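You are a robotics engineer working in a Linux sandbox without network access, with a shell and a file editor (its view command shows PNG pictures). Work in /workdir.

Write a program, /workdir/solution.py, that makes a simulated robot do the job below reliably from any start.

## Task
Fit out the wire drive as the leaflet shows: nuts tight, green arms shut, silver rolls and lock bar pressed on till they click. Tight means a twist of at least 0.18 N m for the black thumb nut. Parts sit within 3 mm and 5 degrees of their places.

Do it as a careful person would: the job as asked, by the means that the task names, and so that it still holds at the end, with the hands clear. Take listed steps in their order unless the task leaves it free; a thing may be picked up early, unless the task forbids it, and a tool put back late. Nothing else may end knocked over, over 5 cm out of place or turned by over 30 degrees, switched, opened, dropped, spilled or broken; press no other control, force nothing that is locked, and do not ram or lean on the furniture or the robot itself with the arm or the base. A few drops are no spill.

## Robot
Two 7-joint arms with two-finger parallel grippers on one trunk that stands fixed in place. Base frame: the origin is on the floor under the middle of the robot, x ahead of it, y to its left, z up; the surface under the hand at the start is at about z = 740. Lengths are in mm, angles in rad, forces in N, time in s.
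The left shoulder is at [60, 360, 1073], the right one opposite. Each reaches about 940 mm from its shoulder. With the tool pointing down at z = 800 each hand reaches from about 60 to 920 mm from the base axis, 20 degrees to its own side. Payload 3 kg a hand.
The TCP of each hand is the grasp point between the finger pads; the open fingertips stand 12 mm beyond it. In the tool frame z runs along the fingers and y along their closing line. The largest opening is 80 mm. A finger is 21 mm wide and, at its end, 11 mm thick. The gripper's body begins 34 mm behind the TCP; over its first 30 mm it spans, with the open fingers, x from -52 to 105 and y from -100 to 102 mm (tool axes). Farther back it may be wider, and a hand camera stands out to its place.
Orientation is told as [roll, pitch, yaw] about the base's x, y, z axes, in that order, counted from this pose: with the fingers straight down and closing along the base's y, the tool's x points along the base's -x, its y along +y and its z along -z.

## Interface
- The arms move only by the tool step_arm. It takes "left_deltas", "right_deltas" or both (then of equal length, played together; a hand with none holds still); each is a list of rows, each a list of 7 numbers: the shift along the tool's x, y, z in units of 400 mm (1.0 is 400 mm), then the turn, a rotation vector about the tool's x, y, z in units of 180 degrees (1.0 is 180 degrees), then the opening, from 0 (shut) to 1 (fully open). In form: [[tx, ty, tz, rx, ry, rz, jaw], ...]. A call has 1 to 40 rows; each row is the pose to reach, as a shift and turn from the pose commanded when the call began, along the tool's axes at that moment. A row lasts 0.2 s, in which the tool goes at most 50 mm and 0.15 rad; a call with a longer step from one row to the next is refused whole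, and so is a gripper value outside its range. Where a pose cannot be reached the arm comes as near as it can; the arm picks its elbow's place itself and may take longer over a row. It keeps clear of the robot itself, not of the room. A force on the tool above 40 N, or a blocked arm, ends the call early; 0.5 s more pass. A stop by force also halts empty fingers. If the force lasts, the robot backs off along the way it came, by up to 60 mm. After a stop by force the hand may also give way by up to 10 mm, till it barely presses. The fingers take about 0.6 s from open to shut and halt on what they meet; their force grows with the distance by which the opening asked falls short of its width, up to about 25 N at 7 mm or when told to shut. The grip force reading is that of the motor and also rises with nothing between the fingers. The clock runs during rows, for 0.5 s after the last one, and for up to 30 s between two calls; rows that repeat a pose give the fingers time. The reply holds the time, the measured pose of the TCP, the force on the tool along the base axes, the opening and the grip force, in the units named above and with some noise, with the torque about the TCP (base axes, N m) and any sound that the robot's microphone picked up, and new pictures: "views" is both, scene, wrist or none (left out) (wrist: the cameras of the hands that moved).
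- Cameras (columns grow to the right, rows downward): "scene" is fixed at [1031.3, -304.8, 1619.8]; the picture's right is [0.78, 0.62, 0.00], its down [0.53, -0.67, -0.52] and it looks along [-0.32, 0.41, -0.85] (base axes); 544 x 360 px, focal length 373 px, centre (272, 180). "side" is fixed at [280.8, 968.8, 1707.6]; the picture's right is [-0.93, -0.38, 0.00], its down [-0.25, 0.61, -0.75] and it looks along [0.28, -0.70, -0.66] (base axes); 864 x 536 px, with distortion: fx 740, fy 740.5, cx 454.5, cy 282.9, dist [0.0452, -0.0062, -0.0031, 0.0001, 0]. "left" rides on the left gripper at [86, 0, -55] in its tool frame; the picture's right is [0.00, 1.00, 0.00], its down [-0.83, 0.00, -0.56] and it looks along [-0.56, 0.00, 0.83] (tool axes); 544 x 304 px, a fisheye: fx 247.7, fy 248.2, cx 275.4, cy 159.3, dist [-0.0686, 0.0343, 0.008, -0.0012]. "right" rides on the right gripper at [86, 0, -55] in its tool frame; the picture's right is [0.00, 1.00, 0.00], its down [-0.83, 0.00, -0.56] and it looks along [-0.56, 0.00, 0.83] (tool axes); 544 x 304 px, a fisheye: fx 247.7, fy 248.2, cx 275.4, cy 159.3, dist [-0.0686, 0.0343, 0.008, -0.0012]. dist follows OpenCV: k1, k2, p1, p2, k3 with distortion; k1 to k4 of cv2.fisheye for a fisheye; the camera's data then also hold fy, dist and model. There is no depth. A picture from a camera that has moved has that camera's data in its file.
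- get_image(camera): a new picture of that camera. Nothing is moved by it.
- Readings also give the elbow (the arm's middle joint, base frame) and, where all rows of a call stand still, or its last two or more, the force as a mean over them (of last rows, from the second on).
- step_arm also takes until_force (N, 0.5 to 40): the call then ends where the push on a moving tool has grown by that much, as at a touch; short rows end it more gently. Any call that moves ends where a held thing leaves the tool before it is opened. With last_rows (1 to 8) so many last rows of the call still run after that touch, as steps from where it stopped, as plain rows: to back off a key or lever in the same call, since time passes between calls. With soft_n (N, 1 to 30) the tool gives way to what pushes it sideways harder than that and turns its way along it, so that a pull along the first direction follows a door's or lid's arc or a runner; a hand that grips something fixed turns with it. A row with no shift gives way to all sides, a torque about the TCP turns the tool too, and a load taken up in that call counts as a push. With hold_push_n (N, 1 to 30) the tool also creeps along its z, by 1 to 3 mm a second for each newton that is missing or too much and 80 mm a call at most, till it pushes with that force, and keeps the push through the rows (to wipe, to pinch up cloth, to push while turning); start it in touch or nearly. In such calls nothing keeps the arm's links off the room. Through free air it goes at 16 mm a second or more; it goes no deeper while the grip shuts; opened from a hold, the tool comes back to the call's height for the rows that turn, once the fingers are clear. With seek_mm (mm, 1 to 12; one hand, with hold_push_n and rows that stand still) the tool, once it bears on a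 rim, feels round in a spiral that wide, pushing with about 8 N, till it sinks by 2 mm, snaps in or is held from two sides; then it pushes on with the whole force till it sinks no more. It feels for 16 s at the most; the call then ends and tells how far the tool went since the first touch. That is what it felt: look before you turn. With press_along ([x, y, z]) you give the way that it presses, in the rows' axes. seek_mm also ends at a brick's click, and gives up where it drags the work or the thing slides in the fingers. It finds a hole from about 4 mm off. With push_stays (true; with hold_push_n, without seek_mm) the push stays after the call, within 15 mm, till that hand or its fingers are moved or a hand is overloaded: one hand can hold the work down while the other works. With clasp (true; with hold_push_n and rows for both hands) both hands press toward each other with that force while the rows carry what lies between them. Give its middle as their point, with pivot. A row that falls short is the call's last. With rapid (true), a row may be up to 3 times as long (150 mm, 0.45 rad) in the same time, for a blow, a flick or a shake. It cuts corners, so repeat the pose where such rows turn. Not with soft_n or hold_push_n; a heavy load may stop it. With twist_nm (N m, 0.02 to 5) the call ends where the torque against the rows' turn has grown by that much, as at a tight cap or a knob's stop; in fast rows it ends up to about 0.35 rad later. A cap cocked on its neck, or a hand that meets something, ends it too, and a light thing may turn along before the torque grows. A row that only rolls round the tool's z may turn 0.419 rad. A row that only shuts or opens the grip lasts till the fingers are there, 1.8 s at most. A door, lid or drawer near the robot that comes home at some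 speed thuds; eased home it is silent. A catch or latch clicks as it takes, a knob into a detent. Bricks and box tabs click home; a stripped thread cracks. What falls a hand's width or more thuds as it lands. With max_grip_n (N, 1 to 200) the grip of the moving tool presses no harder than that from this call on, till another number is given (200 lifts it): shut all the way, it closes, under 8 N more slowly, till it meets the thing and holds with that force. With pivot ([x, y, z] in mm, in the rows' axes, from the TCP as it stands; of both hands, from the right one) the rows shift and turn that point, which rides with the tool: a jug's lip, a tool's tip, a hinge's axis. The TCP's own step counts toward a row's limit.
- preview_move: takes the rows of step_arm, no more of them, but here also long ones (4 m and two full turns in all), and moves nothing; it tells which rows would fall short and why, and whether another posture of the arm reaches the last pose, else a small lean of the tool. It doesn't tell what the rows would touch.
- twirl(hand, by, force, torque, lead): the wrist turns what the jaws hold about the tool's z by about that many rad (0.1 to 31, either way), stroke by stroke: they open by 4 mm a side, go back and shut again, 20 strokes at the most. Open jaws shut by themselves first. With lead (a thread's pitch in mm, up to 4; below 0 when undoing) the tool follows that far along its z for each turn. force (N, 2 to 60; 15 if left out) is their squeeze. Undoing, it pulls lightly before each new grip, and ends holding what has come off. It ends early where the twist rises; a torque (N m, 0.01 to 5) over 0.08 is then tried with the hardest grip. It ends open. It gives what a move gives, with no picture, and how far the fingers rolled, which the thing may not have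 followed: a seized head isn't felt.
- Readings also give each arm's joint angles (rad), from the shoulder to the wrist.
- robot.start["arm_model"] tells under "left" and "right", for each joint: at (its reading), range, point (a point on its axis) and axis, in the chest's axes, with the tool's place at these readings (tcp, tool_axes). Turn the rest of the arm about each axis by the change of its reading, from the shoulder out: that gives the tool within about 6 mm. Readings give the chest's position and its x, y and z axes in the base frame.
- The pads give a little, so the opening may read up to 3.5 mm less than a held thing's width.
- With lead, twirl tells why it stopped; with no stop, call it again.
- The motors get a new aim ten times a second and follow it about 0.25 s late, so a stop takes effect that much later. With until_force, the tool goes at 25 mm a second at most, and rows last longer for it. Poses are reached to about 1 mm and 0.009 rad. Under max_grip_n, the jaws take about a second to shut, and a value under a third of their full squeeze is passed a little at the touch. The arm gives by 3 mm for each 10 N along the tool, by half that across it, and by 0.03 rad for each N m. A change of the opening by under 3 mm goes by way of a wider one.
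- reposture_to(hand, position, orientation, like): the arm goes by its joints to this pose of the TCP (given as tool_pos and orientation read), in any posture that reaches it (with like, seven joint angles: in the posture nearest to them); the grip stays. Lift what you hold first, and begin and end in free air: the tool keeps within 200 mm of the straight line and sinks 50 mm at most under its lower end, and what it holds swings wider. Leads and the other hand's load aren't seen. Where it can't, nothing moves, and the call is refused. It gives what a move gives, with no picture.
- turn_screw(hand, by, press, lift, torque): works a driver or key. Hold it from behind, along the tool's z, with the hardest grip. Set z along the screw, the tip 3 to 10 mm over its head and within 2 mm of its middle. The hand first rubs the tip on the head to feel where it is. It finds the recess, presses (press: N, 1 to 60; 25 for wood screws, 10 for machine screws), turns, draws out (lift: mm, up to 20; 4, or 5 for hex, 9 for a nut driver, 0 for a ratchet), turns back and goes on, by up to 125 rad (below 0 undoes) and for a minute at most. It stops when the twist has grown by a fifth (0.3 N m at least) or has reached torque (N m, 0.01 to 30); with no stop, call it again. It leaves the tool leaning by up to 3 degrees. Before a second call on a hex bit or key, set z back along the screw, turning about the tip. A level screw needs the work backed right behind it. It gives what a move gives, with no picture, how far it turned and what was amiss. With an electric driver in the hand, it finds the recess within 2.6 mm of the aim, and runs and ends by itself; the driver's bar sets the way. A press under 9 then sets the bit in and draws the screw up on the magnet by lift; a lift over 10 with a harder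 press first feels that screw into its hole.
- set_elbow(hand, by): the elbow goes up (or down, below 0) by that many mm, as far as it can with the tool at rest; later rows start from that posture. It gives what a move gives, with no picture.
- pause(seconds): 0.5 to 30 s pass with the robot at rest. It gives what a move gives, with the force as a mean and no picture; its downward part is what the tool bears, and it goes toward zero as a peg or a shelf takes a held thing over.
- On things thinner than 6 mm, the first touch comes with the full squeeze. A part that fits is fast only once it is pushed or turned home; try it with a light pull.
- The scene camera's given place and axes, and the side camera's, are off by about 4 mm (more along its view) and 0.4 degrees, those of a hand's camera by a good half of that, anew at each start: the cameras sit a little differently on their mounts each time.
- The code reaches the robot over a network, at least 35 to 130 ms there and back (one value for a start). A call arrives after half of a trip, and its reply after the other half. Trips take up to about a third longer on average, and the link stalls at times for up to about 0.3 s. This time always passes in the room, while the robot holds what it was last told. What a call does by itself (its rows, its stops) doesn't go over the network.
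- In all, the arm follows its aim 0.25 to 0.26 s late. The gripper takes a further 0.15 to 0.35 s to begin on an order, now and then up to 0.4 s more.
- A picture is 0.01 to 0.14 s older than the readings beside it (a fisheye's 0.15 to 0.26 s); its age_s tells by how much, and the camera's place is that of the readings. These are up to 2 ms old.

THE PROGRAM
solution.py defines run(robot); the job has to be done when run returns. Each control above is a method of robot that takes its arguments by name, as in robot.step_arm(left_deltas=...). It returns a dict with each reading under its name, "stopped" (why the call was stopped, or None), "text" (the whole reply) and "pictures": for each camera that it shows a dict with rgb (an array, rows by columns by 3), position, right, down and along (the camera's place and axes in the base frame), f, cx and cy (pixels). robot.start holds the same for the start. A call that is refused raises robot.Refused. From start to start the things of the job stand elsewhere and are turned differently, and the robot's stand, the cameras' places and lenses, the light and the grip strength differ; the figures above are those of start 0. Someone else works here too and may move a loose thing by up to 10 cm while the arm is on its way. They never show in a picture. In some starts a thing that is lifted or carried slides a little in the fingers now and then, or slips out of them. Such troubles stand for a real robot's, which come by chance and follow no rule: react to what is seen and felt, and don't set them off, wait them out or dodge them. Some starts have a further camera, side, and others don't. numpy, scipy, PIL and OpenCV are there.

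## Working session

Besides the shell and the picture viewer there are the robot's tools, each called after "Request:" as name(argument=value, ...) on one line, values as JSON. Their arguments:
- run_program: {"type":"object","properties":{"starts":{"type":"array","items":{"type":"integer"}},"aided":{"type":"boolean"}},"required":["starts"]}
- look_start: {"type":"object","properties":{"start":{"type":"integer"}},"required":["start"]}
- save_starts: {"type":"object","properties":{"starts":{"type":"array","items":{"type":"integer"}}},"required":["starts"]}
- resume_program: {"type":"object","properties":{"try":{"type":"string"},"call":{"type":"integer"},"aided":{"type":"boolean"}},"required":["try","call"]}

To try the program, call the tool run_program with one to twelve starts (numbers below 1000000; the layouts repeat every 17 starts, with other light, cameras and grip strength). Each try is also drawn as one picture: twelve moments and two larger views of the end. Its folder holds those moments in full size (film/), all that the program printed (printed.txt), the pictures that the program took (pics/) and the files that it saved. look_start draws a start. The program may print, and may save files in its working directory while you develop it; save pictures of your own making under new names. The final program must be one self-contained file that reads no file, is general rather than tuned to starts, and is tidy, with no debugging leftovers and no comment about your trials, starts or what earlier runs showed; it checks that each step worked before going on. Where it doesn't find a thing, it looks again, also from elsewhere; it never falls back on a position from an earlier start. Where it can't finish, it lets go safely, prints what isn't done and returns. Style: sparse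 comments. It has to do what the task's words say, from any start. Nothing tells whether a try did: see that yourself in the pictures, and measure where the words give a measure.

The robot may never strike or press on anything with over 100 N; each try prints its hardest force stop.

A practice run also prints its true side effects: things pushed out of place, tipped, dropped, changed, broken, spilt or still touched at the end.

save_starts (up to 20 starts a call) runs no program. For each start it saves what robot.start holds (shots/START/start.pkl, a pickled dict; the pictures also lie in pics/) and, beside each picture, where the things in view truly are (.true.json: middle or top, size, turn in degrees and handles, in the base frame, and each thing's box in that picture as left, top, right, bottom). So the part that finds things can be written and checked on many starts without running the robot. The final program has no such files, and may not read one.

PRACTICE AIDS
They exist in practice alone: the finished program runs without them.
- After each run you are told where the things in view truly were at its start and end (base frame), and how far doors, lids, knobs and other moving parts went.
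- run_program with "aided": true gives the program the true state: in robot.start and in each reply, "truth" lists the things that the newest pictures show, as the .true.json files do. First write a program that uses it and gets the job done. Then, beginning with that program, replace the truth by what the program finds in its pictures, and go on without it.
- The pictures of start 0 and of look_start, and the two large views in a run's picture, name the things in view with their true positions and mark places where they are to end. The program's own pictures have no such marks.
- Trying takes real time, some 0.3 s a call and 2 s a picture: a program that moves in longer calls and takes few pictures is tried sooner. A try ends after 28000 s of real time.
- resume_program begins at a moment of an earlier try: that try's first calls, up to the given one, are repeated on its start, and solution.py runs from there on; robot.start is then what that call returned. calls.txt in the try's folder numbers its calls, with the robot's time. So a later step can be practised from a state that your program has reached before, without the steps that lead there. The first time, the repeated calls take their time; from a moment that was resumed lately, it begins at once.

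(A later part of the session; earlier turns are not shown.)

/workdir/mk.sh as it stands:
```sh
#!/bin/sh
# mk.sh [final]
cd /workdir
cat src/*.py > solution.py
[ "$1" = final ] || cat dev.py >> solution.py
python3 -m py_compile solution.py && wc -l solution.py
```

```bash
cd /workdir && cat src/e_job.py | tail -n +331
```

```text
                if grasp.final:
                    return
                self.set_down(grasp.hand)
        raise GiveUp(f'the {kind.name} could not be picked up')

    def pick(self, part, grasp):
        hand, kind = grasp.hand, part.kind
        hand.jaw = grasp.opening
        top = apply(part.pose, kind.corners)[:, 2].max()
        self.scene.loose.remove(part)
        held = self.go(hand, raised(grasp.stance, max(20, top + 20 - grasp.stance[2]))) and hand.descend(grasp.stance)
        if held:
            hand.set_jaw(0, views='wrist')
            pose = gripped(part, hand, grasp.final)
            held = pose is not None
        if held:
            hand.load, hand.lifted_at = Part(kind, pose, tumbled=part.tumbled), part.centre
            if part.tumbled:
                hand.rise(15, until_force=12)
                held = not hand.stopped
        if not held:
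            print(f'The grasp of a {kind.name} failed')
            hand.load = None
            self.failed_grasps.append(grasp)
            if part.score > 0.48:
                self.scene.loose.append(Part(kind, part.pose, part.score, tumbled=True))
            hand.set_jaw(grasp.opening)
            hand.rise(45, until_force=12)
        return held

    def landings(self, hand, heights, tipped):
        """Yields stances that set the load down on bare bench, the most promising first."""
        scene, load = self.scene, hand.load
        bare = ndimage.binary_closing(scene.free, iterations=3) & (heights[0] < scene.bench + 1)
        room = ndimage.distance_transform_edt(bare) * CELL
        spots = MAP_POINTS[::6, ::6][room[::6, ::6] > 30]
        beyond = np.maximum(length(spots - self.left.shoulder[:2]) - (650 if tipped else 765), 0)
        costs = (length(spots - hand.stance[:2]) / (1 + 4 * tipped) + 4 * beyond
                 - np.minimum(map_value(room, spots), 70 + 50 * tipped))
        _, pitch, height = landing(load.kind, load.pose)
        for spot in spots[np.argsort(costs)][:400]:
            for turn in sorted(np.arange(-8, 9) * 0.4, key=abs):
                stance = stance_at(*spot, scene.bench + height, hand.stance[3] + turn, pitch)
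                if (-3.8 < hand.side * stance[3] < 2.7 and hand.reaches(stance)
                        and map_value(room, apply(tool_frame(stance) @ load.pose, load.kind.corners)).min() > 18
                        and hand.clearance(heights, stance, hand.opening + 10) > 0):
                    yield stance

    def free_spot(self, hand):
        """A landing from which the part is best picked up again, or else one nearer the left hand."""
        kind, heights = hand.load.kind, self.scene.heights()
        tipped = landing(kind, hand.load.pose)[0] >= 1
        options = []
        for stance in itertools.islice(self.landings(hand, heights, tipped), 10 if tipped else 600):
            placed = Part(kind, laid_down(kind, tool_frame(stance) @ hand.load.pose, self.scene.bench))
            grasp = self.plan_grasp(placed, heights, 2 * tipped)
            if grasp and grasp.final:
                return stance
            options.append((grasp.cost if grasp else length(stance[:3] - self.left.shoulder), stance))
        if not options:
            raise GiveUp(f'there is no room to set the {kind.name} down')
        return min(options, key=lambda option: option[0])[1]

    def set_down(self, hand):
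        load = hand.load
        for _ in range(3):
            stance = self.free_spot(hand)
            self.go(hand, raised(stance, 14))
            if 'blocked' not in hand.stopped:
                hand.move(raised(stance, -5), step=2, until_force=3)
            if 'blocked' not in hand.stopped:
                break
            self.scene.free &= length(MAP_POINTS - stance[:2]) > 60
        pose = laid_down(load.kind, hand.tool @ load.pose, self.scene.bench)
        self.release(hand, 10)
        self.scene.loose.append(Part(load.kind, pose, 0.7, load.tumbled))

    def release(self, hand, gap):
        hand.load = None
        hand.set_jaw(hand.opening + gap)
        hand.rise(40, views='wrist')

    # ---- fitting

    def seating_stance(self, seat):
        """The stance that brings the load to its place; a nut's, to the start of its thread."""
        stance = self.over_drive(*seat.place, seat.hand_yaw)
        stance[:3] -= tool_frame(stance)[:3, :3] @ self.left.load.centre
        return raised(stance, 6 * (seat.kind is NUT))

    def check_load(self):
        """Allows for a slide of the load in the fingers; tells whether it is still held squarely."""
        load = self.left.load
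        slide = find_slide(self.left.view(), load, self.scene.bodies())
        if slide is not None and abs(slide) > 1.5:
            load.pose = frame(z=slide) @ load.pose
        return slide is not None

    def insert(self, seat):
        """Brings the load home; tells whether it got there."""
        hand = self.left

        def short():
            return hand.tool[2, 3] > home[2] + 4.5

        hover = raised(self.seating_stance(seat), seat.lead_in + 14)
        self.go(hand, hover, views='wrist')
        silent = 0
        for _ in range(2):
            if not self.check_load():
                break
            home, hand.sounds = self.seating_stance(seat), ''
            hand.move(raised(home, -2), step=2.5, until_force=4)
            if short():
                hand.press(5, rows=8)
            if short():
                hand.press(max(8, seat.push), seek_mm=4)
            hand.press(seat.push)
            if 'snap' in hand.sounds if seat.clicks else not short():
                return True
            silent += hand.tool[2, 3] < home[2] + 2
            hand.rise(hover[2] - hand.stance[2], until_force=10)
            hand.move(hover, step=4, until_force=10, views='wrist')
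        if silent == 2 and seat.kind is BAR:
            # A bar that goes all the way on without a click is upside down.
            hand.load.pose = hand.load.pose @ frame(roll=PI)
        hand.load.tumbled = True
        return False

    def tighten(self, seat):
        """Spins the nut down, then turns it with the hardest grip; tells whether it holds the twist."""
        hand, hand.load = self.left, None
        start = raised(self.over_drive(*seat.place, 1.0), NUT.grip_height + 1)
        twists = []
        for _ in range(10):
            hand.read(self.robot.twirl(hand=hand.name, by=31, force=15, torque=0.15, lead=1.0))
            hand.aim, hand.jaw = hand.tool, min(80.0, hand.opening)
            if not hand.stopped:
                hand.move(stance_at(*hand.stance[:4]))
            elif hand.move(start, until_force=10):
                twists.append(self.turn_hard())
                if max(twists) >= (2 * TIGHT if len(twists) < 3 else TIGHT):
                    print(f'The {seat.label} is tight: {max(twists):.2f} N m')
                    return True
        return False

    def turn_hard(self, limit=0.45):
        """Turns on until the pads slip; returns the greatest twist felt."""
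        hand, twist = self.left, 0.0
        hand.set_jaw(0)
        hand.stay(3)
        for _ in range(5):
            hand.play([hand.stance + stance_at(0, 0, 0, -0.05 * k) for k in range(1, 11)], twist_nm=limit)
            if 'torque grew' in hand.stopped:
                return limit
            twist = max(twist, hand.torque[2])
        return twist

    def sits(self, seat):
        """Checks by sight that a part is at its place; if not, notes where it is."""
        scene, home = self.scene, Part(seat.kind, self.scene.seat_pose(seat))

        def seen(views):
            pose, share = align_part(views, seat.kind, home.pose, (1, 1, 3, 0, 0, 0), scene.bodies(), (4, 2.5, 2))
            return share > 0.6 and length(pose[:3, 3] - home.centre) < 2.5

        if not (seen([self.left.view()]) or seen(views := self.look_round(seat.kind, home.centre))):
            part = self.examine(seat.kind, home.centre, views=views)
            if not (part and part.upright and length(part.centre - home.centre) < 3):
                return False
            scene.loose.remove(part)
        scene.fitted[seat] = home
        if all(other in scene.fitted for other in SEATS if other.kind is seat.kind):
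            scene.loose = [part for part in scene.loose if part.kind is not seat.kind]
        return True

    def fit(self, seat):
        for _ in range(12):
            try:
                self.fetch(seat)
                if not self.insert(seat):
                    print(f'The {seat.label} needs a new grip')
                    self.set_down(self.left)
                    continue
                fast = seat.kind is not NUT or self.tighten(seat)
                self.release(self.left, 8)
                if self.sits(seat):
                    if fast:
                        return
                    del self.scene.fitted[seat]
                    break
            except Dropped as fall:
                print(f'The {seat.label} slipped out of the fingers')
                self.find_fallen(fall)
        raise GiveUp(f'the {seat.label} would not go on')

    def recheck(self, seat):
        """Looks at a guide corner on, which shows any lean; fits it anew if it has been knocked."""
        self.left.jaw = 80
        self.look_from(self.left, raised(self.over_drive(*seat.place, -2.4), 52))
        del self.scene.fitted[seat]
        if not self.sits(seat):
            print(f'The {seat.label} has been knocked')
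            self.fit(seat)

    def pusher(self, side, angle, gap=0.0):
        """The stance at which the shut fingertips stand behind an arm's roll pin, or else its handle."""
        bare = SILVER_SEATS[side < 0] not in self.scene.fitted
        post, radius, height = (ROLL_PIN * [1, side], 4, 23) if bare else (HANDLE * [1, side], 8, 30)
        back = heading(side * np.array([-post[1], post[0]]))
        pose = self.scene.drive @ arm_frame(side, angle) @ frame(*post, height, back) @ frame(radius + 10.5 + gap)
        stances = [stance_at(*pose[:3, 3], heading(pose[:3, 0]), pitch) for pitch in np.arange(0, -0.3, -0.02)]
        return next((stance for stance in stances if self.left.reaches(stance, 4)), stances[-1])

    def push_arm(self, side):
        hand, angle = self.left, self.scene.arm_angles[side]
        start = self.pusher(side, angle, gap=5)
        hand.jaw = 0
        self.go(hand, raised(start, 24))
        if hand.move(start, step=4, until_force=6):
            angles = np.r_[np.arange(angle + 0.04, 0.08, -0.05), np.arange(0.08, -0.09, -0.015)]
            hand.play([self.pusher(side, at) for at in angles], until_force=6)
            hand.move(hand.stance - stance_at(*4 * hand.tool[:3, 0]), step=3)
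        hand.rise(40)

    def shut_arms(self):
        """Looks at the arms and pushes them until both are shut."""
        for _ in range(8):
            self.left.jaw = 80
            self.scene.measure_arms(self.look_from(self.left, self.over_drive(-10, 0, 110, -PI / 2)))
            if not self.scene.open_arms():
                return
            self.push_arm(self.scene.open_arms()[0])
        raise GiveUp('an arm would not shut')

    def do(self):
        self.survey()
        for seat in SEATS:
            self.fit(seat)
        for seat in GUIDE_SEATS:
            self.recheck(seat)
        print('The wire drive is fitted out')

    def stand_down(self):
        """Puts down whatever is held and takes the hands clear."""
        for hand in (self.left, self.right):
            if hand.load:
                with suppress(Dropped):
                    self.set_down(hand)
        for hand in (self.left, self.right):
            hand.jaw = 80
            if self.scene.drive is not None:
                self.park(hand)


def run(robot):
    job = Job(robot)
    try:
        job.do()
    except (GiveUp, robot.Refused) as reason:
        undone = [seat.label for seat in SEATS if seat not in job.scene.fitted]
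        undone += ['arms shut'] * bool(job.scene.open_arms())
        print(f'Not done: {", ".join(undone)}; {reason}')
    with suppress(GiveUp, robot.Refused):
        job.stand_down()
```

```bash
cd /workdir && ./mk.sh final && cp solution.py old/final_052.py && cp -r src old/src_052 && (python3 -m pyflakes solution.py 2>/dev/null; true) && grep -n "open(\|pickle\|truth" solution.py
```

```text
1809 solution.py
```

Request:
run_program(starts=[524,525,526,527,528,529,530,531,532,533,534,535])

```text
start 524: the program ran to its end; ended at 962 s after 224 calls; force stops 0; side effects: none; picture: runs/052_start524/film.png
truly, at the start (base frame, mm): gold drive roll middle [649.0, 187.0, 746.0], turned -111.0 degrees; gold drive roll middle [705.0, 348.0, 746.0], turned -67.0 degrees; blue wire guide middle [827.0, 383.0, 757.0], turned -90.0 degrees; yellow wire guide middle [847.0, 204.0, 757.0], turned -62.0 degrees; white wire guide middle [828.0, 263.0, 757.0], turned -51.0 degrees; black thumb nut middle [760.0, 267.0, 752.0], turned -99.0 degrees; silver pressure roll middle [608.0, -69.0, 746.0], turned -103.0 degrees; black thumb nut middle [683.0, 260.0, 752.0], turned -92.0 degrees; silver pressure roll middle [727.0, -188.0, 746.0], turned -85.0 degrees; red lock bar middle [793.0, -132.0, 748.0], turned -106.0 degrees; right pressure arm middle [789.0, -12.0, 787.0], turned to 45.0 degrees (shut 0.0, open 45.0); left pressure arm middle [789.0, 112.0, 787.0], turned to 45.0 degrees (shut 0.0, open 45.0)
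truly, at the end (base frame, mm): gold drive roll middle [695.0, 14.0, 792.0], turned -161.0 degrees; gold drive roll middle [694.0, 86.0, 792.0], turned -107.0 degrees; blue wire guide middle [715.0, 128.0, 797.0], turned -90.0 degrees; yellow wire guide middle [715.0, 50.0, 797.0], turned -90.0 degrees; white wire guide middle [715.0, -28.0, 797.0], turned -90.0 degrees; black thumb nut middle [694.0, 86.0, 810.0], turned -162.0 degrees; silver pressure roll middle [735.0, 86.0, 792.0], turned -103.0 degrees; black thumb nut middle [695.0, 14.0, 810.0], turned -155.0 degrees; silver pressure roll middle [736.0, 14.0, 792.0], turned -26.0 degrees; red lock bar middle [779.0, 50.0, 812.0], turned -90.0 degrees
truly, parts that move: right pressure arm turns from 0 (shut) to 45 (open) degrees: 45 at the start, -0 to 45 on the way, 0.7 at the end; left pressure arm turns from 0 (shut) to 45 (open) degrees: 45 at the start, -0 to 45 on the way, -0 at the end
The left thumb nut is tight: 0.38 N m
The right thumb nut is tight: 0.44 N m
The wire drive is fitted out

start 525: the program ran to its end; ended at 1271 s after 294 calls; force stops 0; side effects: none; picture: runs/052_start525/film.png
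truly, at the start (base frame, mm): gold drive roll middle [677.0, 241.0, 746.0], turned -120.0 degrees; gold drive roll middle [689.0, 310.0, 746.0], turned -66.0 degrees; blue wire guide middle [860.0, 417.0, 757.0], turned -118.0 degrees; yellow wire guide middle [814.0, 284.0, 757.0], turned -109.0 degrees; white wire guide middle [774.0, 267.0, 757.0], turned -83.0 degrees; black thumb nut middle [736.0, 234.0, 752.0], turned -87.0 degrees; silver pressure roll middle [668.0, -131.0, 746.0], turned -103.0 degrees; black thumb nut middle [770.0, 318.0, 752.0], turned -101.0 degrees; silver pressure roll middle [693.0, -275.0, 746.0], turned -71.0 degrees; red lock bar middle [767.0, -148.0, 748.0], turned -102.0 degrees; right pressure arm middle [789.0, -12.0, 787.0], turned to 45.0 degrees (shut 0.0, open 45.0); left pressure arm middle [789.0, 112.0, 787.0], turned to 45.0 degrees (shut 0.0, open 45.0)
truly, at the end (base frame, mm): gold drive roll middle [695.0, 14.0, 792.0], turned -152.0 degrees; gold drive roll middle [694.0, 86.0, 792.0], turned -106.0 degrees; blue wire guide middle [715.0, 128.0, 797.0], turned -90.0 degrees; yellow wire guide middle [715.0, 50.0, 797.0], turned -90.0 degrees; white wire guide middle [715.0, -28.0, 797.0], turned -90.0 degrees; black thumb nut middle [695.0, 14.0, 810.0], turned -108.0 degrees; silver pressure roll middle [736.0, 86.0, 792.0], turned -33.0 degrees; black thumb nut middle [695.0, 86.0, 810.0], turned -163.0 degrees; silver pressure roll middle [736.0, 14.0, 792.0], turned -21.0 degrees; red lock bar middle [650.0, -3.0, 748.0], turned 101.0 degrees
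truly, parts that move: right pressure arm turns from 0 (shut) to 45 (open) degrees: 45 at the start, -0 to 45 on the way, 0 at the end; left pressure arm turns from 0 (shut) to 45 (open) degrees: 45 at the start, -0 to 45 on the way, 0.7 at the end
The grasp of a gold roll failed
The left thumb nut is tight: 0.45 N m
The right thumb nut is tight: 0.45 N m
The lock bar slipped out of the fingers
The lock bar slipped out of the fingers
Not done: lock bar; no lock bar was found within reach

start 526: the program ran to its end; ended at 835 s after 197 calls; force stops 0; side effects: none; picture: runs/052_start526/film.png
truly, at the start (base frame, mm): gold drive roll middle [622.0, 239.0, 746.0], turned -56.0 degrees; gold drive roll middle [695.0, 325.0, 746.0], turned -74.0 degrees; blue wire guide middle [750.0, 371.0, 757.0], turned -90.0 degrees; yellow wire guide middle [944.0, 286.0, 757.0], turned -59.0 degrees; white wire guide middle [781.0, 228.0, 757.0], turned -109.0 degrees; black thumb nut middle [735.0, 250.0, 752.0], turned -96.0 degrees; silver pressure roll middle [662.0, -154.0, 746.0], turned -97.0 degrees; black thumb nut middle [794.0, 351.0, 752.0], turned -118.0 degrees; silver pressure roll middle [598.0, -155.0, 746.0], turned -68.0 degrees; red lock bar middle [831.0, -168.0, 748.0], turned -71.0 degrees; right pressure arm middle [789.0, -12.0, 787.0], turned to 45.0 degrees (shut 0.0, open 45.0); left pressure arm middle [789.0, 112.0, 787.0], turned to 45.0 degrees (shut 0.0, open 45.0)
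truly, at the end (base frame, mm): gold drive roll middle [694.0, 14.0, 792.0], turned -96.0 degrees; gold drive roll middle [695.0, 86.0, 792.0], turned -114.0 degrees; blue wire guide middle [715.0, 128.0, 797.0], turned -90.0 degrees; yellow wire guide middle [715.0, 50.0, 797.0], turned -90.0 degrees; white wire guide middle [715.0, -28.0, 797.0], turned -90.0 degrees; black thumb nut middle [694.0, 86.0, 810.0], turned -159.0 degrees; silver pressure roll middle [736.0, 14.0, 792.0], turned -47.0 degrees; black thumb nut middle [695.0, 14.0, 810.0], turned 180.0 degrees; silver pressure roll middle [736.0, 86.0, 792.0], turned -18.0 degrees; red lock bar middle [779.0, 50.0, 812.0], turned -90.0 degrees
truly, parts that move: right pressure arm turns from 0 (shut) to 45 (open) degrees: 45 at the start, -0 to 45 on the way, 0 at the end; left pressure arm turns from 0 (shut) to 45 (open) degrees: 45 at the start, -0 to 45 on the way, 0.3 at the end
The left thumb nut is tight: 0.45 N m
The right thumb nut is tight: 0.45 N m
The wire drive is fitted out

start 527: the program ran to its end; ended at 1140 s after 243 calls; force stops 0; side effects: none; picture: runs/052_start527/film.png
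truly, at the start (base frame, mm): gold drive roll middle [670.0, 233.0, 746.0], turned -106.0 degrees; gold drive roll middle [651.0, 325.0, 746.0], turned -126.0 degrees; blue wire guide middle [817.0, 384.0, 757.0], turned -59.0 degrees; yellow wire guide middle [809.0, 328.0, 757.0], turned -64.0 degrees; white wire guide middle [745.0, 261.0, 757.0], turned -56.0 degrees; black thumb nut middle [633.0, 138.0, 752.0], turned -82.0 degrees; silver pressure roll middle [604.0, -101.0, 746.0], turned -110.0 degrees; black thumb nut middle [898.0, 238.0, 752.0], turned -95.0 degrees; silver pressure roll middle [640.0, -203.0, 746.0], turned -99.0 degrees; red lock bar middle [821.0, -116.0, 748.0], turned -112.0 degrees; right pressure arm middle [789.0, -12.0, 787.0], turned to 45.0 degrees (shut 0.0, open 45.0); left pressure arm middle [789.0, 112.0, 787.0], turned to 45.0 degrees (shut 0.0, open 45.0)
truly, at the end (base frame, mm): gold drive roll middle [695.0, 86.0, 792.0], turned -146.0 degrees; gold drive roll middle [695.0, 14.0, 792.0], turned -166.0 degrees; blue wire guide middle [715.0, 128.0, 797.0], turned -90.0 degrees; yellow wire guide middle [715.0, 50.0, 797.0], turned -90.0 degrees; white wire guide middle [715.0, -28.0, 797.0], turned -90.0 degrees; black thumb nut middle [695.0, 86.0, 810.0], turned -145.0 degrees; silver pressure roll middle [736.0, 86.0, 792.0], turned -100.0 degrees; black thumb nut middle [694.0, 14.0, 810.0], turned 106.0 degrees; silver pressure roll middle [735.0, 14.0, 792.0], turned -39.0 degrees; red lock bar middle [779.0, 50.0, 812.0], turned -90.0 degrees
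truly, parts that move: right pressure arm turns from 0 (shut) to 45 (open) degrees: 45 at the start, -0 to 45 on the way, -0 at the end; left pressure arm turns from 0 (shut) to 45 (open) degrees: 45 at the start, -0 to 45 on the way, 0.3 at the end
The left thumb nut is tight: 0.28 N m
The right thumb nut is tight: 0.33 N m
The wire drive is fitted out

start 528: the program ran to its end; ended at 870 s after 197 calls; force stops 0; side effects: none; picture: runs/052_start528/film.png
truly, at the start (base frame, mm): gold drive roll middle [704.0, 237.0, 746.0], turned -71.0 degrees; gold drive roll middle [761.0, 390.0, 746.0], turned -109.0 degrees; blue wire guide middle [821.0, 396.0, 757.0], turned -90.0 degrees; yellow wire guide middle [769.0, 263.0, 757.0], turned -75.0 degrees; white wire guide middle [825.0, 296.0, 757.0], turned -88.0 degrees; black thumb nut middle [841.0, 194.0, 752.0], turned -119.0 degrees; silver pressure roll middle [606.0, -136.0, 746.0], turned -96.0 degrees; black thumb nut middle [770.0, 326.0, 752.0], turned -105.0 degrees; silver pressure roll middle [726.0, -290.0, 746.0], turned -95.0 degrees; red lock bar middle [820.0, -126.0, 748.0], turned -56.0 degrees; left pressure arm middle [789.0, 112.0, 787.0], turned to 45.0 degrees (shut 0.0, open 45.0); right pressure arm middle [789.0, -12.0, 787.0], turned to 45.0 degrees (shut 0.0, open 45.0)
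truly, at the end (base frame, mm): gold drive roll middle [695.0, 14.0, 792.0], turned -101.0 degrees; gold drive roll middle [695.0, 86.0, 792.0], turned -148.0 degrees; blue wire guide middle [715.0, 128.0, 797.0], turned -90.0 degrees; yellow wire guide middle [715.0, 50.0, 797.0], turned -90.0 degrees; white wire guide middle [715.0, -28.0, 797.0], turned -90.0 degrees; black thumb nut middle [695.0, 14.0, 810.0], turned -160.0 degrees; silver pressure roll middle [736.0, 86.0, 792.0], turned -35.0 degrees; black thumb nut middle [694.0, 86.0, 810.0], turned -166.0 degrees; silver pressure roll middle [736.0, 14.0, 792.0], turned -45.0 degrees; red lock bar middle [779.0, 50.0, 812.0], turned -90.0 degrees
truly, parts that move: left pressure arm turns from 0 (shut) to 45 (open) degrees: 45 at the start, -0 to 45 on the way, 0.7 at the end; right pressure arm turns from 0 (shut) to 45 (open) degrees: 45 at the start, -0 to 45 on the way, 0 at the end
The left thumb nut is tight: 0.45 N m
The right thumb nut is tight: 0.45 N m
The wire drive is fitted out

start 529: the program ran to its end; ended at 966 s after 226 calls; force stops 0; side effects: none; picture: runs/052_start529/film.png
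truly, at the start (base frame, mm): gold drive roll middle [628.0, 269.0, 746.0], turned -79.0 degrees; gold drive roll middle [600.0, 343.0, 746.0], turned -99.0 degrees; blue wire guide middle [839.0, 357.0, 757.0], turned -126.0 degrees; yellow wire guide middle [911.0, 292.0, 757.0], turned -117.0 degrees; white wire guide middle [824.0, 265.0, 757.0], turned -106.0 degrees; black thumb nut middle [743.0, 222.0, 752.0], turned -107.0 degrees; silver pressure roll middle [616.0, -114.0, 746.0], turned -81.0 degrees; black thumb nut middle [760.0, 322.0, 752.0], turned -61.0 degrees; silver pressure roll middle [599.0, -247.0, 746.0], turned -126.0 degrees; red lock bar middle [681.0, -217.0, 748.0], turned -100.0 degrees; right pressure arm middle [789.0, -12.0, 787.0], turned to 45.0 degrees (shut 0.0, open 45.0); left pressure arm middle [789.0, 112.0, 787.0], turned to 45.0 degrees (shut 0.0, open 45.0); leaflet middle [994.0, -65.0, 873.0], turned -84.0 degrees
truly, at the end (base frame, mm): gold drive roll middle [694.0, 86.0, 792.0], turned -121.0 degrees; gold drive roll middle [695.0, 14.0, 792.0], turned -139.0 degrees; blue wire guide middle [715.0, 128.0, 797.0], turned -90.0 degrees; yellow wire guide middle [715.0, 50.0, 797.0], turned -90.0 degrees; white wire guide middle [715.0, -28.0, 797.0], turned -90.0 degrees; black thumb nut middle [695.0, 86.0, 810.0], turned -168.0 degrees; silver pressure roll middle [736.0, 86.0, 792.0], turned -6.0 degrees; black thumb nut middle [695.0, 14.0, 810.0], turned -122.0 degrees; silver pressure roll middle [735.0, 14.0, 792.0], turned -75.0 degrees; red lock bar middle [779.0, 50.0, 812.0], turned -89.0 degrees
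truly, parts that move: right pressure arm turns from 0 (shut) to 45 (open) degrees: 45 at the start, -0 to 45 on the way, -0 at the end; left pressure arm turns from 0 (shut) to 45 (open) degrees: 45 at the start, -0 to 45 on the way, 0.3 at the end
The left thumb nut is tight: 0.45 N m
The right thumb nut is tight: 0.45 N m
The left silver roll slipped out of the fingers
The wire drive is fitted out

start 530: the program ran to its end; ended at 965 s after 216 calls; force stops 0; side effects: none; picture: runs/052_start530/film.png
truly, at the start (base frame, mm): gold drive roll middle [598.0, 196.0, 746.0], turned -97.0 degrees; gold drive roll middle [696.0, 278.0, 746.0], turned -84.0 degrees; blue wire guide middle [743.0, 387.0, 757.0], turned -75.0 degrees; yellow wire guide middle [732.0, 337.0, 757.0], turned -76.0 degrees; white wire guide middle [798.0, 214.0, 757.0], turned -79.0 degrees; black thumb nut middle [774.0, 269.0, 752.0], turned -116.0 degrees; silver pressure roll middle [617.0, -60.0, 746.0], turned -85.0 degrees; black thumb nut middle [790.0, 369.0, 752.0], turned -78.0 degrees; silver pressure roll middle [666.0, -125.0, 746.0], turned -84.0 degrees; red lock bar middle [725.0, -235.0, 748.0], turned -108.0 degrees; right pressure arm middle [789.0, -12.0, 787.0], turned to 45.0 degrees (shut 0.0, open 45.0)
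truly, at the end (base frame, mm): gold drive roll middle [695.0, 86.0, 792.0], turned -138.0 degrees; gold drive roll middle [695.0, 14.0, 792.0], turned -112.0 degrees; blue wire guide middle [715.0, 128.0, 797.0], turned -90.0 degrees; yellow wire guide middle [715.0, 50.0, 797.0], turned -90.0 degrees; white wire guide middle [715.0, -28.0, 797.0], turned -90.0 degrees; black thumb nut middle [695.0, 86.0, 810.0], turned -177.0 degrees; silver pressure roll middle [736.0, 14.0, 792.0], turned -95.0 degrees; black thumb nut middle [694.0, 14.0, 810.0], turned -143.0 degrees; silver pressure roll middle [735.0, 86.0, 792.0], turned -14.0 degrees; red lock bar middle [779.0, 50.0, 812.0], turned -90.0 degrees
truly, parts that move: right pressure arm turns from 0 (shut) to 45 (open) degrees: 45 at the start, -0 to 45 on the way, 0.2 at the end; left pressure arm turns from 0 (shut) to 45 (open) degrees: 45 at the start, -0 to 45 on the way, -0 at the end
The left gold roll slipped out of the fingers
The grasp of a gold roll failed
The left thumb nut is tight: 0.45 N m
The right thumb nut is tight: 0.39 N m
The wire drive is fitted out

start 531: the program ran to its end; ended at 870 s after 189 calls; force stops 0; side effects: none; picture: runs/052_start531/film.png
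truly, at the start (base frame, mm): gold drive roll middle [616.0, 126.0, 746.0], turned -84.0 degrees; gold drive roll middle [649.0, 345.0, 746.0], turned -68.0 degrees; blue wire guide middle [738.0, 427.0, 757.0], turned -66.0 degrees; yellow wire guide middle [785.0, 269.0, 757.0], turned -66.0 degrees; white wire guide middle [845.0, 225.0, 757.0], turned -101.0 degrees; black thumb nut middle [671.0, 236.0, 752.0], turned -74.0 degrees; silver pressure roll middle [615.0, -148.0, 746.0], turned -81.0 degrees; black thumb nut middle [729.0, 332.0, 752.0], turned -117.0 degrees; silver pressure roll middle [698.0, -265.0, 746.0], turned -103.0 degrees; red lock bar middle [797.0, -130.0, 748.0], turned -123.0 degrees; right pressure arm middle [789.0, -12.0, 787.0], turned to 45.0 degrees (shut 0.0, open 45.0); left pressure arm middle [789.0, 112.0, 787.0], turned to 45.0 degrees (shut 0.0, open 45.0)
truly, at the end (base frame, mm): gold drive roll middle [694.0, 14.0, 792.0], turned -164.0 degrees; gold drive roll middle [694.0, 86.0, 792.0], turned -109.0 degrees; blue wire guide middle [715.0, 128.0, 797.0], turned -90.0 degrees; yellow wire guide middle [715.0, 50.0, 797.0], turned -90.0 degrees; white wire guide middle [715.0, -28.0, 797.0], turned -90.0 degrees; black thumb nut middle [695.0, 14.0, 810.0], turned -137.0 degrees; silver pressure roll middle [736.0, 86.0, 792.0], turned -31.0 degrees; black thumb nut middle [694.0, 86.0, 810.0], turned -179.0 degrees; silver pressure roll middle [735.0, 14.0, 792.0], turned -52.0 degrees; red lock bar middle [779.0, 50.0, 812.0], turned -90.0 degrees
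truly, parts that move: right pressure arm turns from 0 (shut) to 45 (open) degrees: 45 at the start, -0 to 45 on the way, -0 at the end; left pressure arm turns from 0 (shut) to 45 (open) degrees: 45 at the start, -0 to 45 on the way, 0.2 at the end
The left thumb nut is tight: 0.45 N m
The right thumb nut is tight: 0.47 N m
The wire drive is fitted out

start 532: the program ran to its end; ended at 960 s after 224 calls; force stops 0; side effects: none; picture: runs/052_start532/film.png
truly, at the start (base frame, mm): gold drive roll middle [685.0, 271.0, 746.0], turned -79.0 degrees; gold drive roll middle [643.0, 338.0, 746.0], turned -64.0 degrees; blue wire guide middle [800.0, 310.0, 757.0], turned -121.0 degrees; yellow wire guide middle [837.0, 324.0, 757.0], turned -86.0 degrees; white wire guide middle [848.0, 261.0, 757.0], turned -114.0 degrees; black thumb nut middle [782.0, 223.0, 752.0], turned -80.0 degrees; silver pressure roll middle [722.0, -154.0, 746.0], turned -73.0 degrees; black thumb nut middle [864.0, 200.0, 752.0], turned -92.0 degrees; silver pressure roll middle [622.0, -231.0, 746.0], turned -77.0 degrees; red lock bar middle [834.0, -212.0, 748.0], turned -77.0 degrees; right pressure arm middle [789.0, -12.0, 787.0], turned to 45.0 degrees (shut 0.0, open 45.0); left pressure arm middle [789.0, 112.0, 787.0], turned to 45.0 degrees (shut 0.0, open 45.0)
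truly, at the end (base frame, mm): gold drive roll middle [695.0, 86.0, 792.0], turned -119.0 degrees; gold drive roll middle [695.0, 14.0, 792.0], turned -103.0 degrees; blue wire guide middle [715.0, 128.0, 797.0], turned -90.0 degrees; yellow wire guide middle [715.0, 50.0, 797.0], turned -90.0 degrees; white wire guide middle [715.0, -28.0, 797.0], turned -90.0 degrees; black thumb nut middle [694.0, 86.0, 810.0], turned -144.0 degrees; silver pressure roll middle [736.0, 86.0, 792.0], turned -12.0 degrees; black thumb nut middle [694.0, 14.0, 810.0], turned 45.0 degrees; silver pressure roll middle [736.0, 14.0, 792.0], turned -27.0 degrees; red lock bar middle [779.0, 50.0, 812.0], turned -89.0 degrees
truly, parts that move: right pressure arm turns from 0 (shut) to 45 (open) degrees: 45 at the start, -0 to 45 on the way, 0.6 at the end; left pressure arm turns from 0 (shut) to 45 (open) degrees: 45 at the start, -0 to 45 on the way, 0.2 at the end
The left thumb nut is tight: 0.37 N m
The right thumb nut is tight: 0.45 N m
The wire drive is fitted out

start 533: the program ran to its end; ended at 848 s after 188 calls; force stops 0; side effects: none; picture: runs/052_start533/film.png
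truly, at the start (base frame, mm): gold drive roll middle [619.0, 236.0, 746.0], turned -54.0 degrees; gold drive roll middle [713.0, 237.0, 746.0], turned -92.0 degrees; blue wire guide middle [861.0, 351.0, 757.0], turned -120.0 degrees; yellow wire guide middle [776.0, 220.0, 757.0], turned -117.0 degrees; white wire guide middle [839.0, 267.0, 757.0], turned -115.0 degrees; black thumb nut middle [777.0, 271.0, 752.0], turned -115.0 degrees; silver pressure roll middle [623.0, -98.0, 746.0], turned -61.0 degrees; black thumb nut middle [656.0, 316.0, 752.0], turned -117.0 degrees; silver pressure roll middle [604.0, -204.0, 746.0], turned -126.0 degrees; red lock bar middle [755.0, -162.0, 748.0], turned -103.0 degrees; right pressure arm middle [789.0, -12.0, 787.0], turned to 45.0 degrees (shut 0.0, open 45.0)
truly, at the end (base frame, mm): gold drive roll middle [695.0, 86.0, 792.0], turned -94.0 degrees; gold drive roll middle [695.0, 14.0, 792.0], turned -127.0 degrees; blue wire guide middle [715.0, 128.0, 797.0], turned -90.0 degrees; yellow wire guide middle [715.0, 50.0, 797.0], turned -90.0 degrees; white wire guide middle [715.0, -28.0, 797.0], turned -90.0 degrees; black thumb nut middle [695.0, 86.0, 810.0], turned -176.0 degrees; silver pressure roll middle [736.0, 14.0, 792.0], turned 29.0 degrees; black thumb nut middle [694.0, 14.0, 810.0], turned 178.0 degrees; silver pressure roll middle [736.0, 86.0, 792.0], turned -75.0 degrees; red lock bar middle [779.0, 50.0, 812.0], turned -90.0 degrees
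truly, parts that move: right pressure arm turns from 0 (shut) to 45 (open) degrees: 45 at the start, -0 to 45 on the way, 0.6 at the end; left pressure arm turns from 0 (shut) to 45 (open) degrees: 45 at the start, -0 to 45 on the way, 0.1 at the end
The left thumb nut is tight: 0.45 N m
The right thumb nut is tight: 0.36 N m
The wire drive is fitted out

start 534: the program ran to its end; ended at 972 s after 226 calls; force stops 0; side effects: none; picture: runs/052_start534/film.png
truly, at the start (base frame, mm): gold drive roll middle [678.0, 222.0, 746.0], turned -71.0 degrees; gold drive roll middle [589.0, 282.0, 746.0], turned -71.0 degrees; blue wire guide middle [719.0, 400.0, 757.0], turned -76.0 degrees; yellow wire guide middle [822.0, 298.0, 757.0], turned -117.0 degrees; white wire guide middle [747.0, 248.0, 757.0], turned -83.0 degrees; black thumb nut middle [799.0, 230.0, 752.0], turned -90.0 degrees; silver pressure roll middle [597.0, -152.0, 746.0], turned -60.0 degrees; black thumb nut middle [792.0, 364.0, 752.0], turned -122.0 degrees; silver pressure roll middle [687.0, -237.0, 746.0], turned -85.0 degrees; red lock bar middle [907.0, -193.0, 748.0], turned -118.0 degrees; left pressure arm middle [789.0, 112.0, 787.0], turned to 45.0 degrees (shut 0.0, open 45.0); right pressure arm middle [789.0, -12.0, 787.0], turned to 45.0 degrees (shut 0.0, open 45.0)
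truly, at the end (base frame, mm): gold drive roll middle [695.0, 86.0, 792.0], turned -101.0 degrees; gold drive roll middle [695.0, 14.0, 792.0], turned -111.0 degrees; blue wire guide middle [715.0, 128.0, 797.0], turned -90.0 degrees; yellow wire guide middle [715.0, 50.0, 797.0], turned -90.0 degrees; white wire guide middle [715.0, -28.0, 797.0], turned -90.0 degrees; black thumb nut middle [694.0, 86.0, 810.0], turned -157.0 degrees; silver pressure roll middle [736.0, 86.0, 792.0], turned -10.0 degrees; black thumb nut middle [695.0, 14.0, 810.0], turned 172.0 degrees; silver pressure roll middle [736.0, 14.0, 792.0], turned -35.0 degrees; red lock bar middle [779.0, 50.0, 812.0], turned -90.0 degrees
truly, parts that move: left pressure arm turns from 0 (shut) to 45 (open) degrees: 45 at the start, -0 to 45 on the way, 0.2 at the end; right pressure arm turns from 0 (shut) to 45 (open) degrees: 45 at the start, -0 to 45 on the way, 0.2 at the end
The left thumb nut is tight: 0.35 N m
The right thumb nut is tight: 0.38 N m
The wire drive is fitted out

start 535: the program ran to its end; ended at 954 s after 208 calls; force stops 0; side effects: none; picture: runs/052_start535/film.png
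truly, at the start (base frame, mm): gold drive roll middle [659.0, 261.0, 746.0], turned -65.0 degrees; gold drive roll middle [680.0, 333.0, 746.0], turned -96.0 degrees; blue wire guide middle [853.0, 382.0, 757.0], turned -101.0 degrees; yellow wire guide middle [790.0, 369.0, 757.0], turned -123.0 degrees; white wire guide middle [830.0, 233.0, 757.0], turned -93.0 degrees; black thumb nut middle [764.0, 222.0, 752.0], turned -102.0 degrees; silver pressure roll middle [589.0, -116.0, 746.0], turned -100.0 degrees; black thumb nut middle [744.0, 294.0, 752.0], turned -78.0 degrees; silver pressure roll middle [671.0, -192.0, 746.0], turned -129.0 degrees; red lock bar middle [814.0, -181.0, 748.0], turned -90.0 degrees; left pressure arm middle [789.0, 112.0, 787.0], turned to 45.0 degrees (shut 0.0, open 45.0); right pressure arm middle [789.0, -12.0, 787.0], turned to 45.0 degrees (shut 0.0, open 45.0)
truly, at the end (base frame, mm): gold drive roll middle [695.0, 86.0, 792.0], turned -105.0 degrees; gold drive roll middle [695.0, 14.0, 792.0], turned -136.0 degrees; blue wire guide middle [715.0, 128.0, 797.0], turned -90.0 degrees; yellow wire guide middle [715.0, 50.0, 797.0], turned -90.0 degrees; white wire guide middle [715.0, -28.0, 797.0], turned -90.0 degrees; black thumb nut middle [694.0, 14.0, 810.0], turned -167.0 degrees; silver pressure roll middle [736.0, 86.0, 792.0], turned -80.0 degrees; black thumb nut middle [694.0, 86.0, 810.0], turned -147.0 degrees; silver pressure roll middle [736.0, 14.0, 792.0], turned -69.0 degrees; red lock bar middle [779.0, 50.0, 812.0], turned -90.0 degrees
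truly, parts that move: left pressure arm turns from 0 (shut) to 45 (open) degrees: 45 at the start, -0 to 45 on the way, 0.5 at the end; right pressure arm turns from 0 (shut) to 45 (open) degrees: 45 at the start, -0 to 45 on the way, 0 at the end
The left thumb nut is tight: 0.45 N m
The right thumb nut slipped out of the fingers
The right thumb nut is tight: 0.45 N m
The wire drive is fitted out
```

```bash
cd /workdir && ls runs/052_start525 runs/052_start525/pics | head -40; ls runs/052_start525/pics | wc -l; tail -n 125 runs/052_start525/calls.txt | cut -c1-200
```

```text
runs/052_start525:
calls.txt
film
film.png
pics
printed.txt
solution.py

runs/052_start525/pics:
000_left.json
000_left.png
000_right.json
000_right.png
000_scene.json
000_scene.png
000_side.json
000_side.png
002_left.json
002_left.png
004_left.json
004_left.png
006_left.json
006_left.png
007_left.json
007_left.png
009_left.json
009_left.png
010_left.json
010_left.png
014_left.json
014_left.png
015_left.json
015_left.png
018_right.json
018_right.png
020_right.json
020_right.png
021_right.json
021_right.png
026_left.json
274
170 796.6 s step_arm
171 800.1 s step_arm
172 804.4 s step_arm
173 805.4 s step_arm
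174 809.4 s step_arm
175 811.9 s step_arm
176 814.3 s step_arm
177 815.9 s step_arm
178 820.3 s step_arm
179 823.2 s step_arm
180 825.4 s step_arm
181 826.2 s step_arm
182 827.5 s step_arm
183 828.3 s step_arm
184 830.3 s step_arm
185 833.1 s step_arm
186 837.4 s step_arm
187 842.9 s step_arm
188 843.7 s step_arm
189 847.8 s step_arm
190 851.0 s step_arm
191 853.4 s step_arm
192 855.0 s step_arm
193 857.0 s step_arm
194 859.5 s step_arm
195 861.0 s step_arm
196 863.8 s step_arm
197 867.5 s step_arm
198 871.9 s step_arm
199 876.2 s step_arm
200 878.3 s step_arm
201 880.7 s step_arm
202 882.3 s step_arm
203 885.4 s step_arm
204 887.1 s step_arm
205 887.9 s step_arm
206 892.0 s step_arm
207 895.7 s step_arm
208 897.6 s step_arm
209 900.4 s step_arm
210 903.2 s step_arm
211 906.0 s step_arm
212 911.5 s step_arm
213 915.1 s step_arm
214 927.4 s step_arm
215 931.7 s step_arm
216 932.6 s step_arm
217 941.2 s step_arm
218 942.0 s step_arm
219 945.6 s step_arm
220 948.6 s step_arm
221 951.5 s step_arm
222 954.3 s step_arm
223 959.8 s step_arm
224 963.4 s step_arm
225 980.5 s step_arm
226 983.2 s step_arm
227 984.8 s step_arm
228 986.2 s step_arm
229 1017.4 s step_arm
230 1019.0 s set_elbow
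231 1023.1 s step_arm
232 1023.9 s step_arm
233 1025.9 s step_arm
234 1031.0 s step_arm
235 1034.8 s step_arm
236 1039.0 s step_arm
237 1041.9 s step_arm
238 1044.8 s step_arm
239 1047.6 s step_arm
240 1053.2 s step_arm
241 1056.8 s step_arm
242 1070.3 s step_arm
243 1071.5 s step_arm
244 1105.5 s step_arm
245 1108.1 s step_arm
246 1111.7 s step_arm
247 1115.1 s step_arm
248 1118.1 s step_arm
249 1120.6 s step_arm
250 1122.9 s step_arm
251 1123.9 s step_arm
252 1127.6 s step_arm
253 1128.3 s step_arm
254 1132.0 s step_arm
255 1136.0 s step_arm
256 1138.4 s step_arm
257 1142.8 s step_arm
258 1145.6 s step_arm
259 1149.9 s step_arm
260 1154.0 s step_arm
261 1156.7 s step_arm
262 1160.9 s step_arm
263 1165.0 s step_arm
264 1170.5 s step_arm
265 1176.3 s step_arm
266 1179.5 s step_arm
267 1182.8 s step_arm
268 1188.7 s step_arm
269 1189.8 s step_arm
270 1192.2 s step_arm
271 1195.8 s step_arm
272 1199.2 s step_arm
273 1201.6 s step_arm
274 1204.2 s step_arm
275 1206.5 s step_arm
276 1207.5 s step_arm
277 1210.5 s step_arm
278 1214.2 s step_arm
279 1217.9 s step_arm
280 1220.3 s step_arm
281 1224.7 s step_arm
282 1227.0 s step_arm
283 1231.3 s step_arm
284 1235.4 s step_arm
285 1236.4 s step_arm
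286 1238.8 s step_arm
287 1243.0 s step_arm
288 1247.2 s step_arm
289 1252.6 s step_arm
290 1258.5 s step_arm
291 1261.6 s step_arm
292 1264.6 s step_arm
293 1270.4 s step_arm
294 1271.4 s step_arm
```

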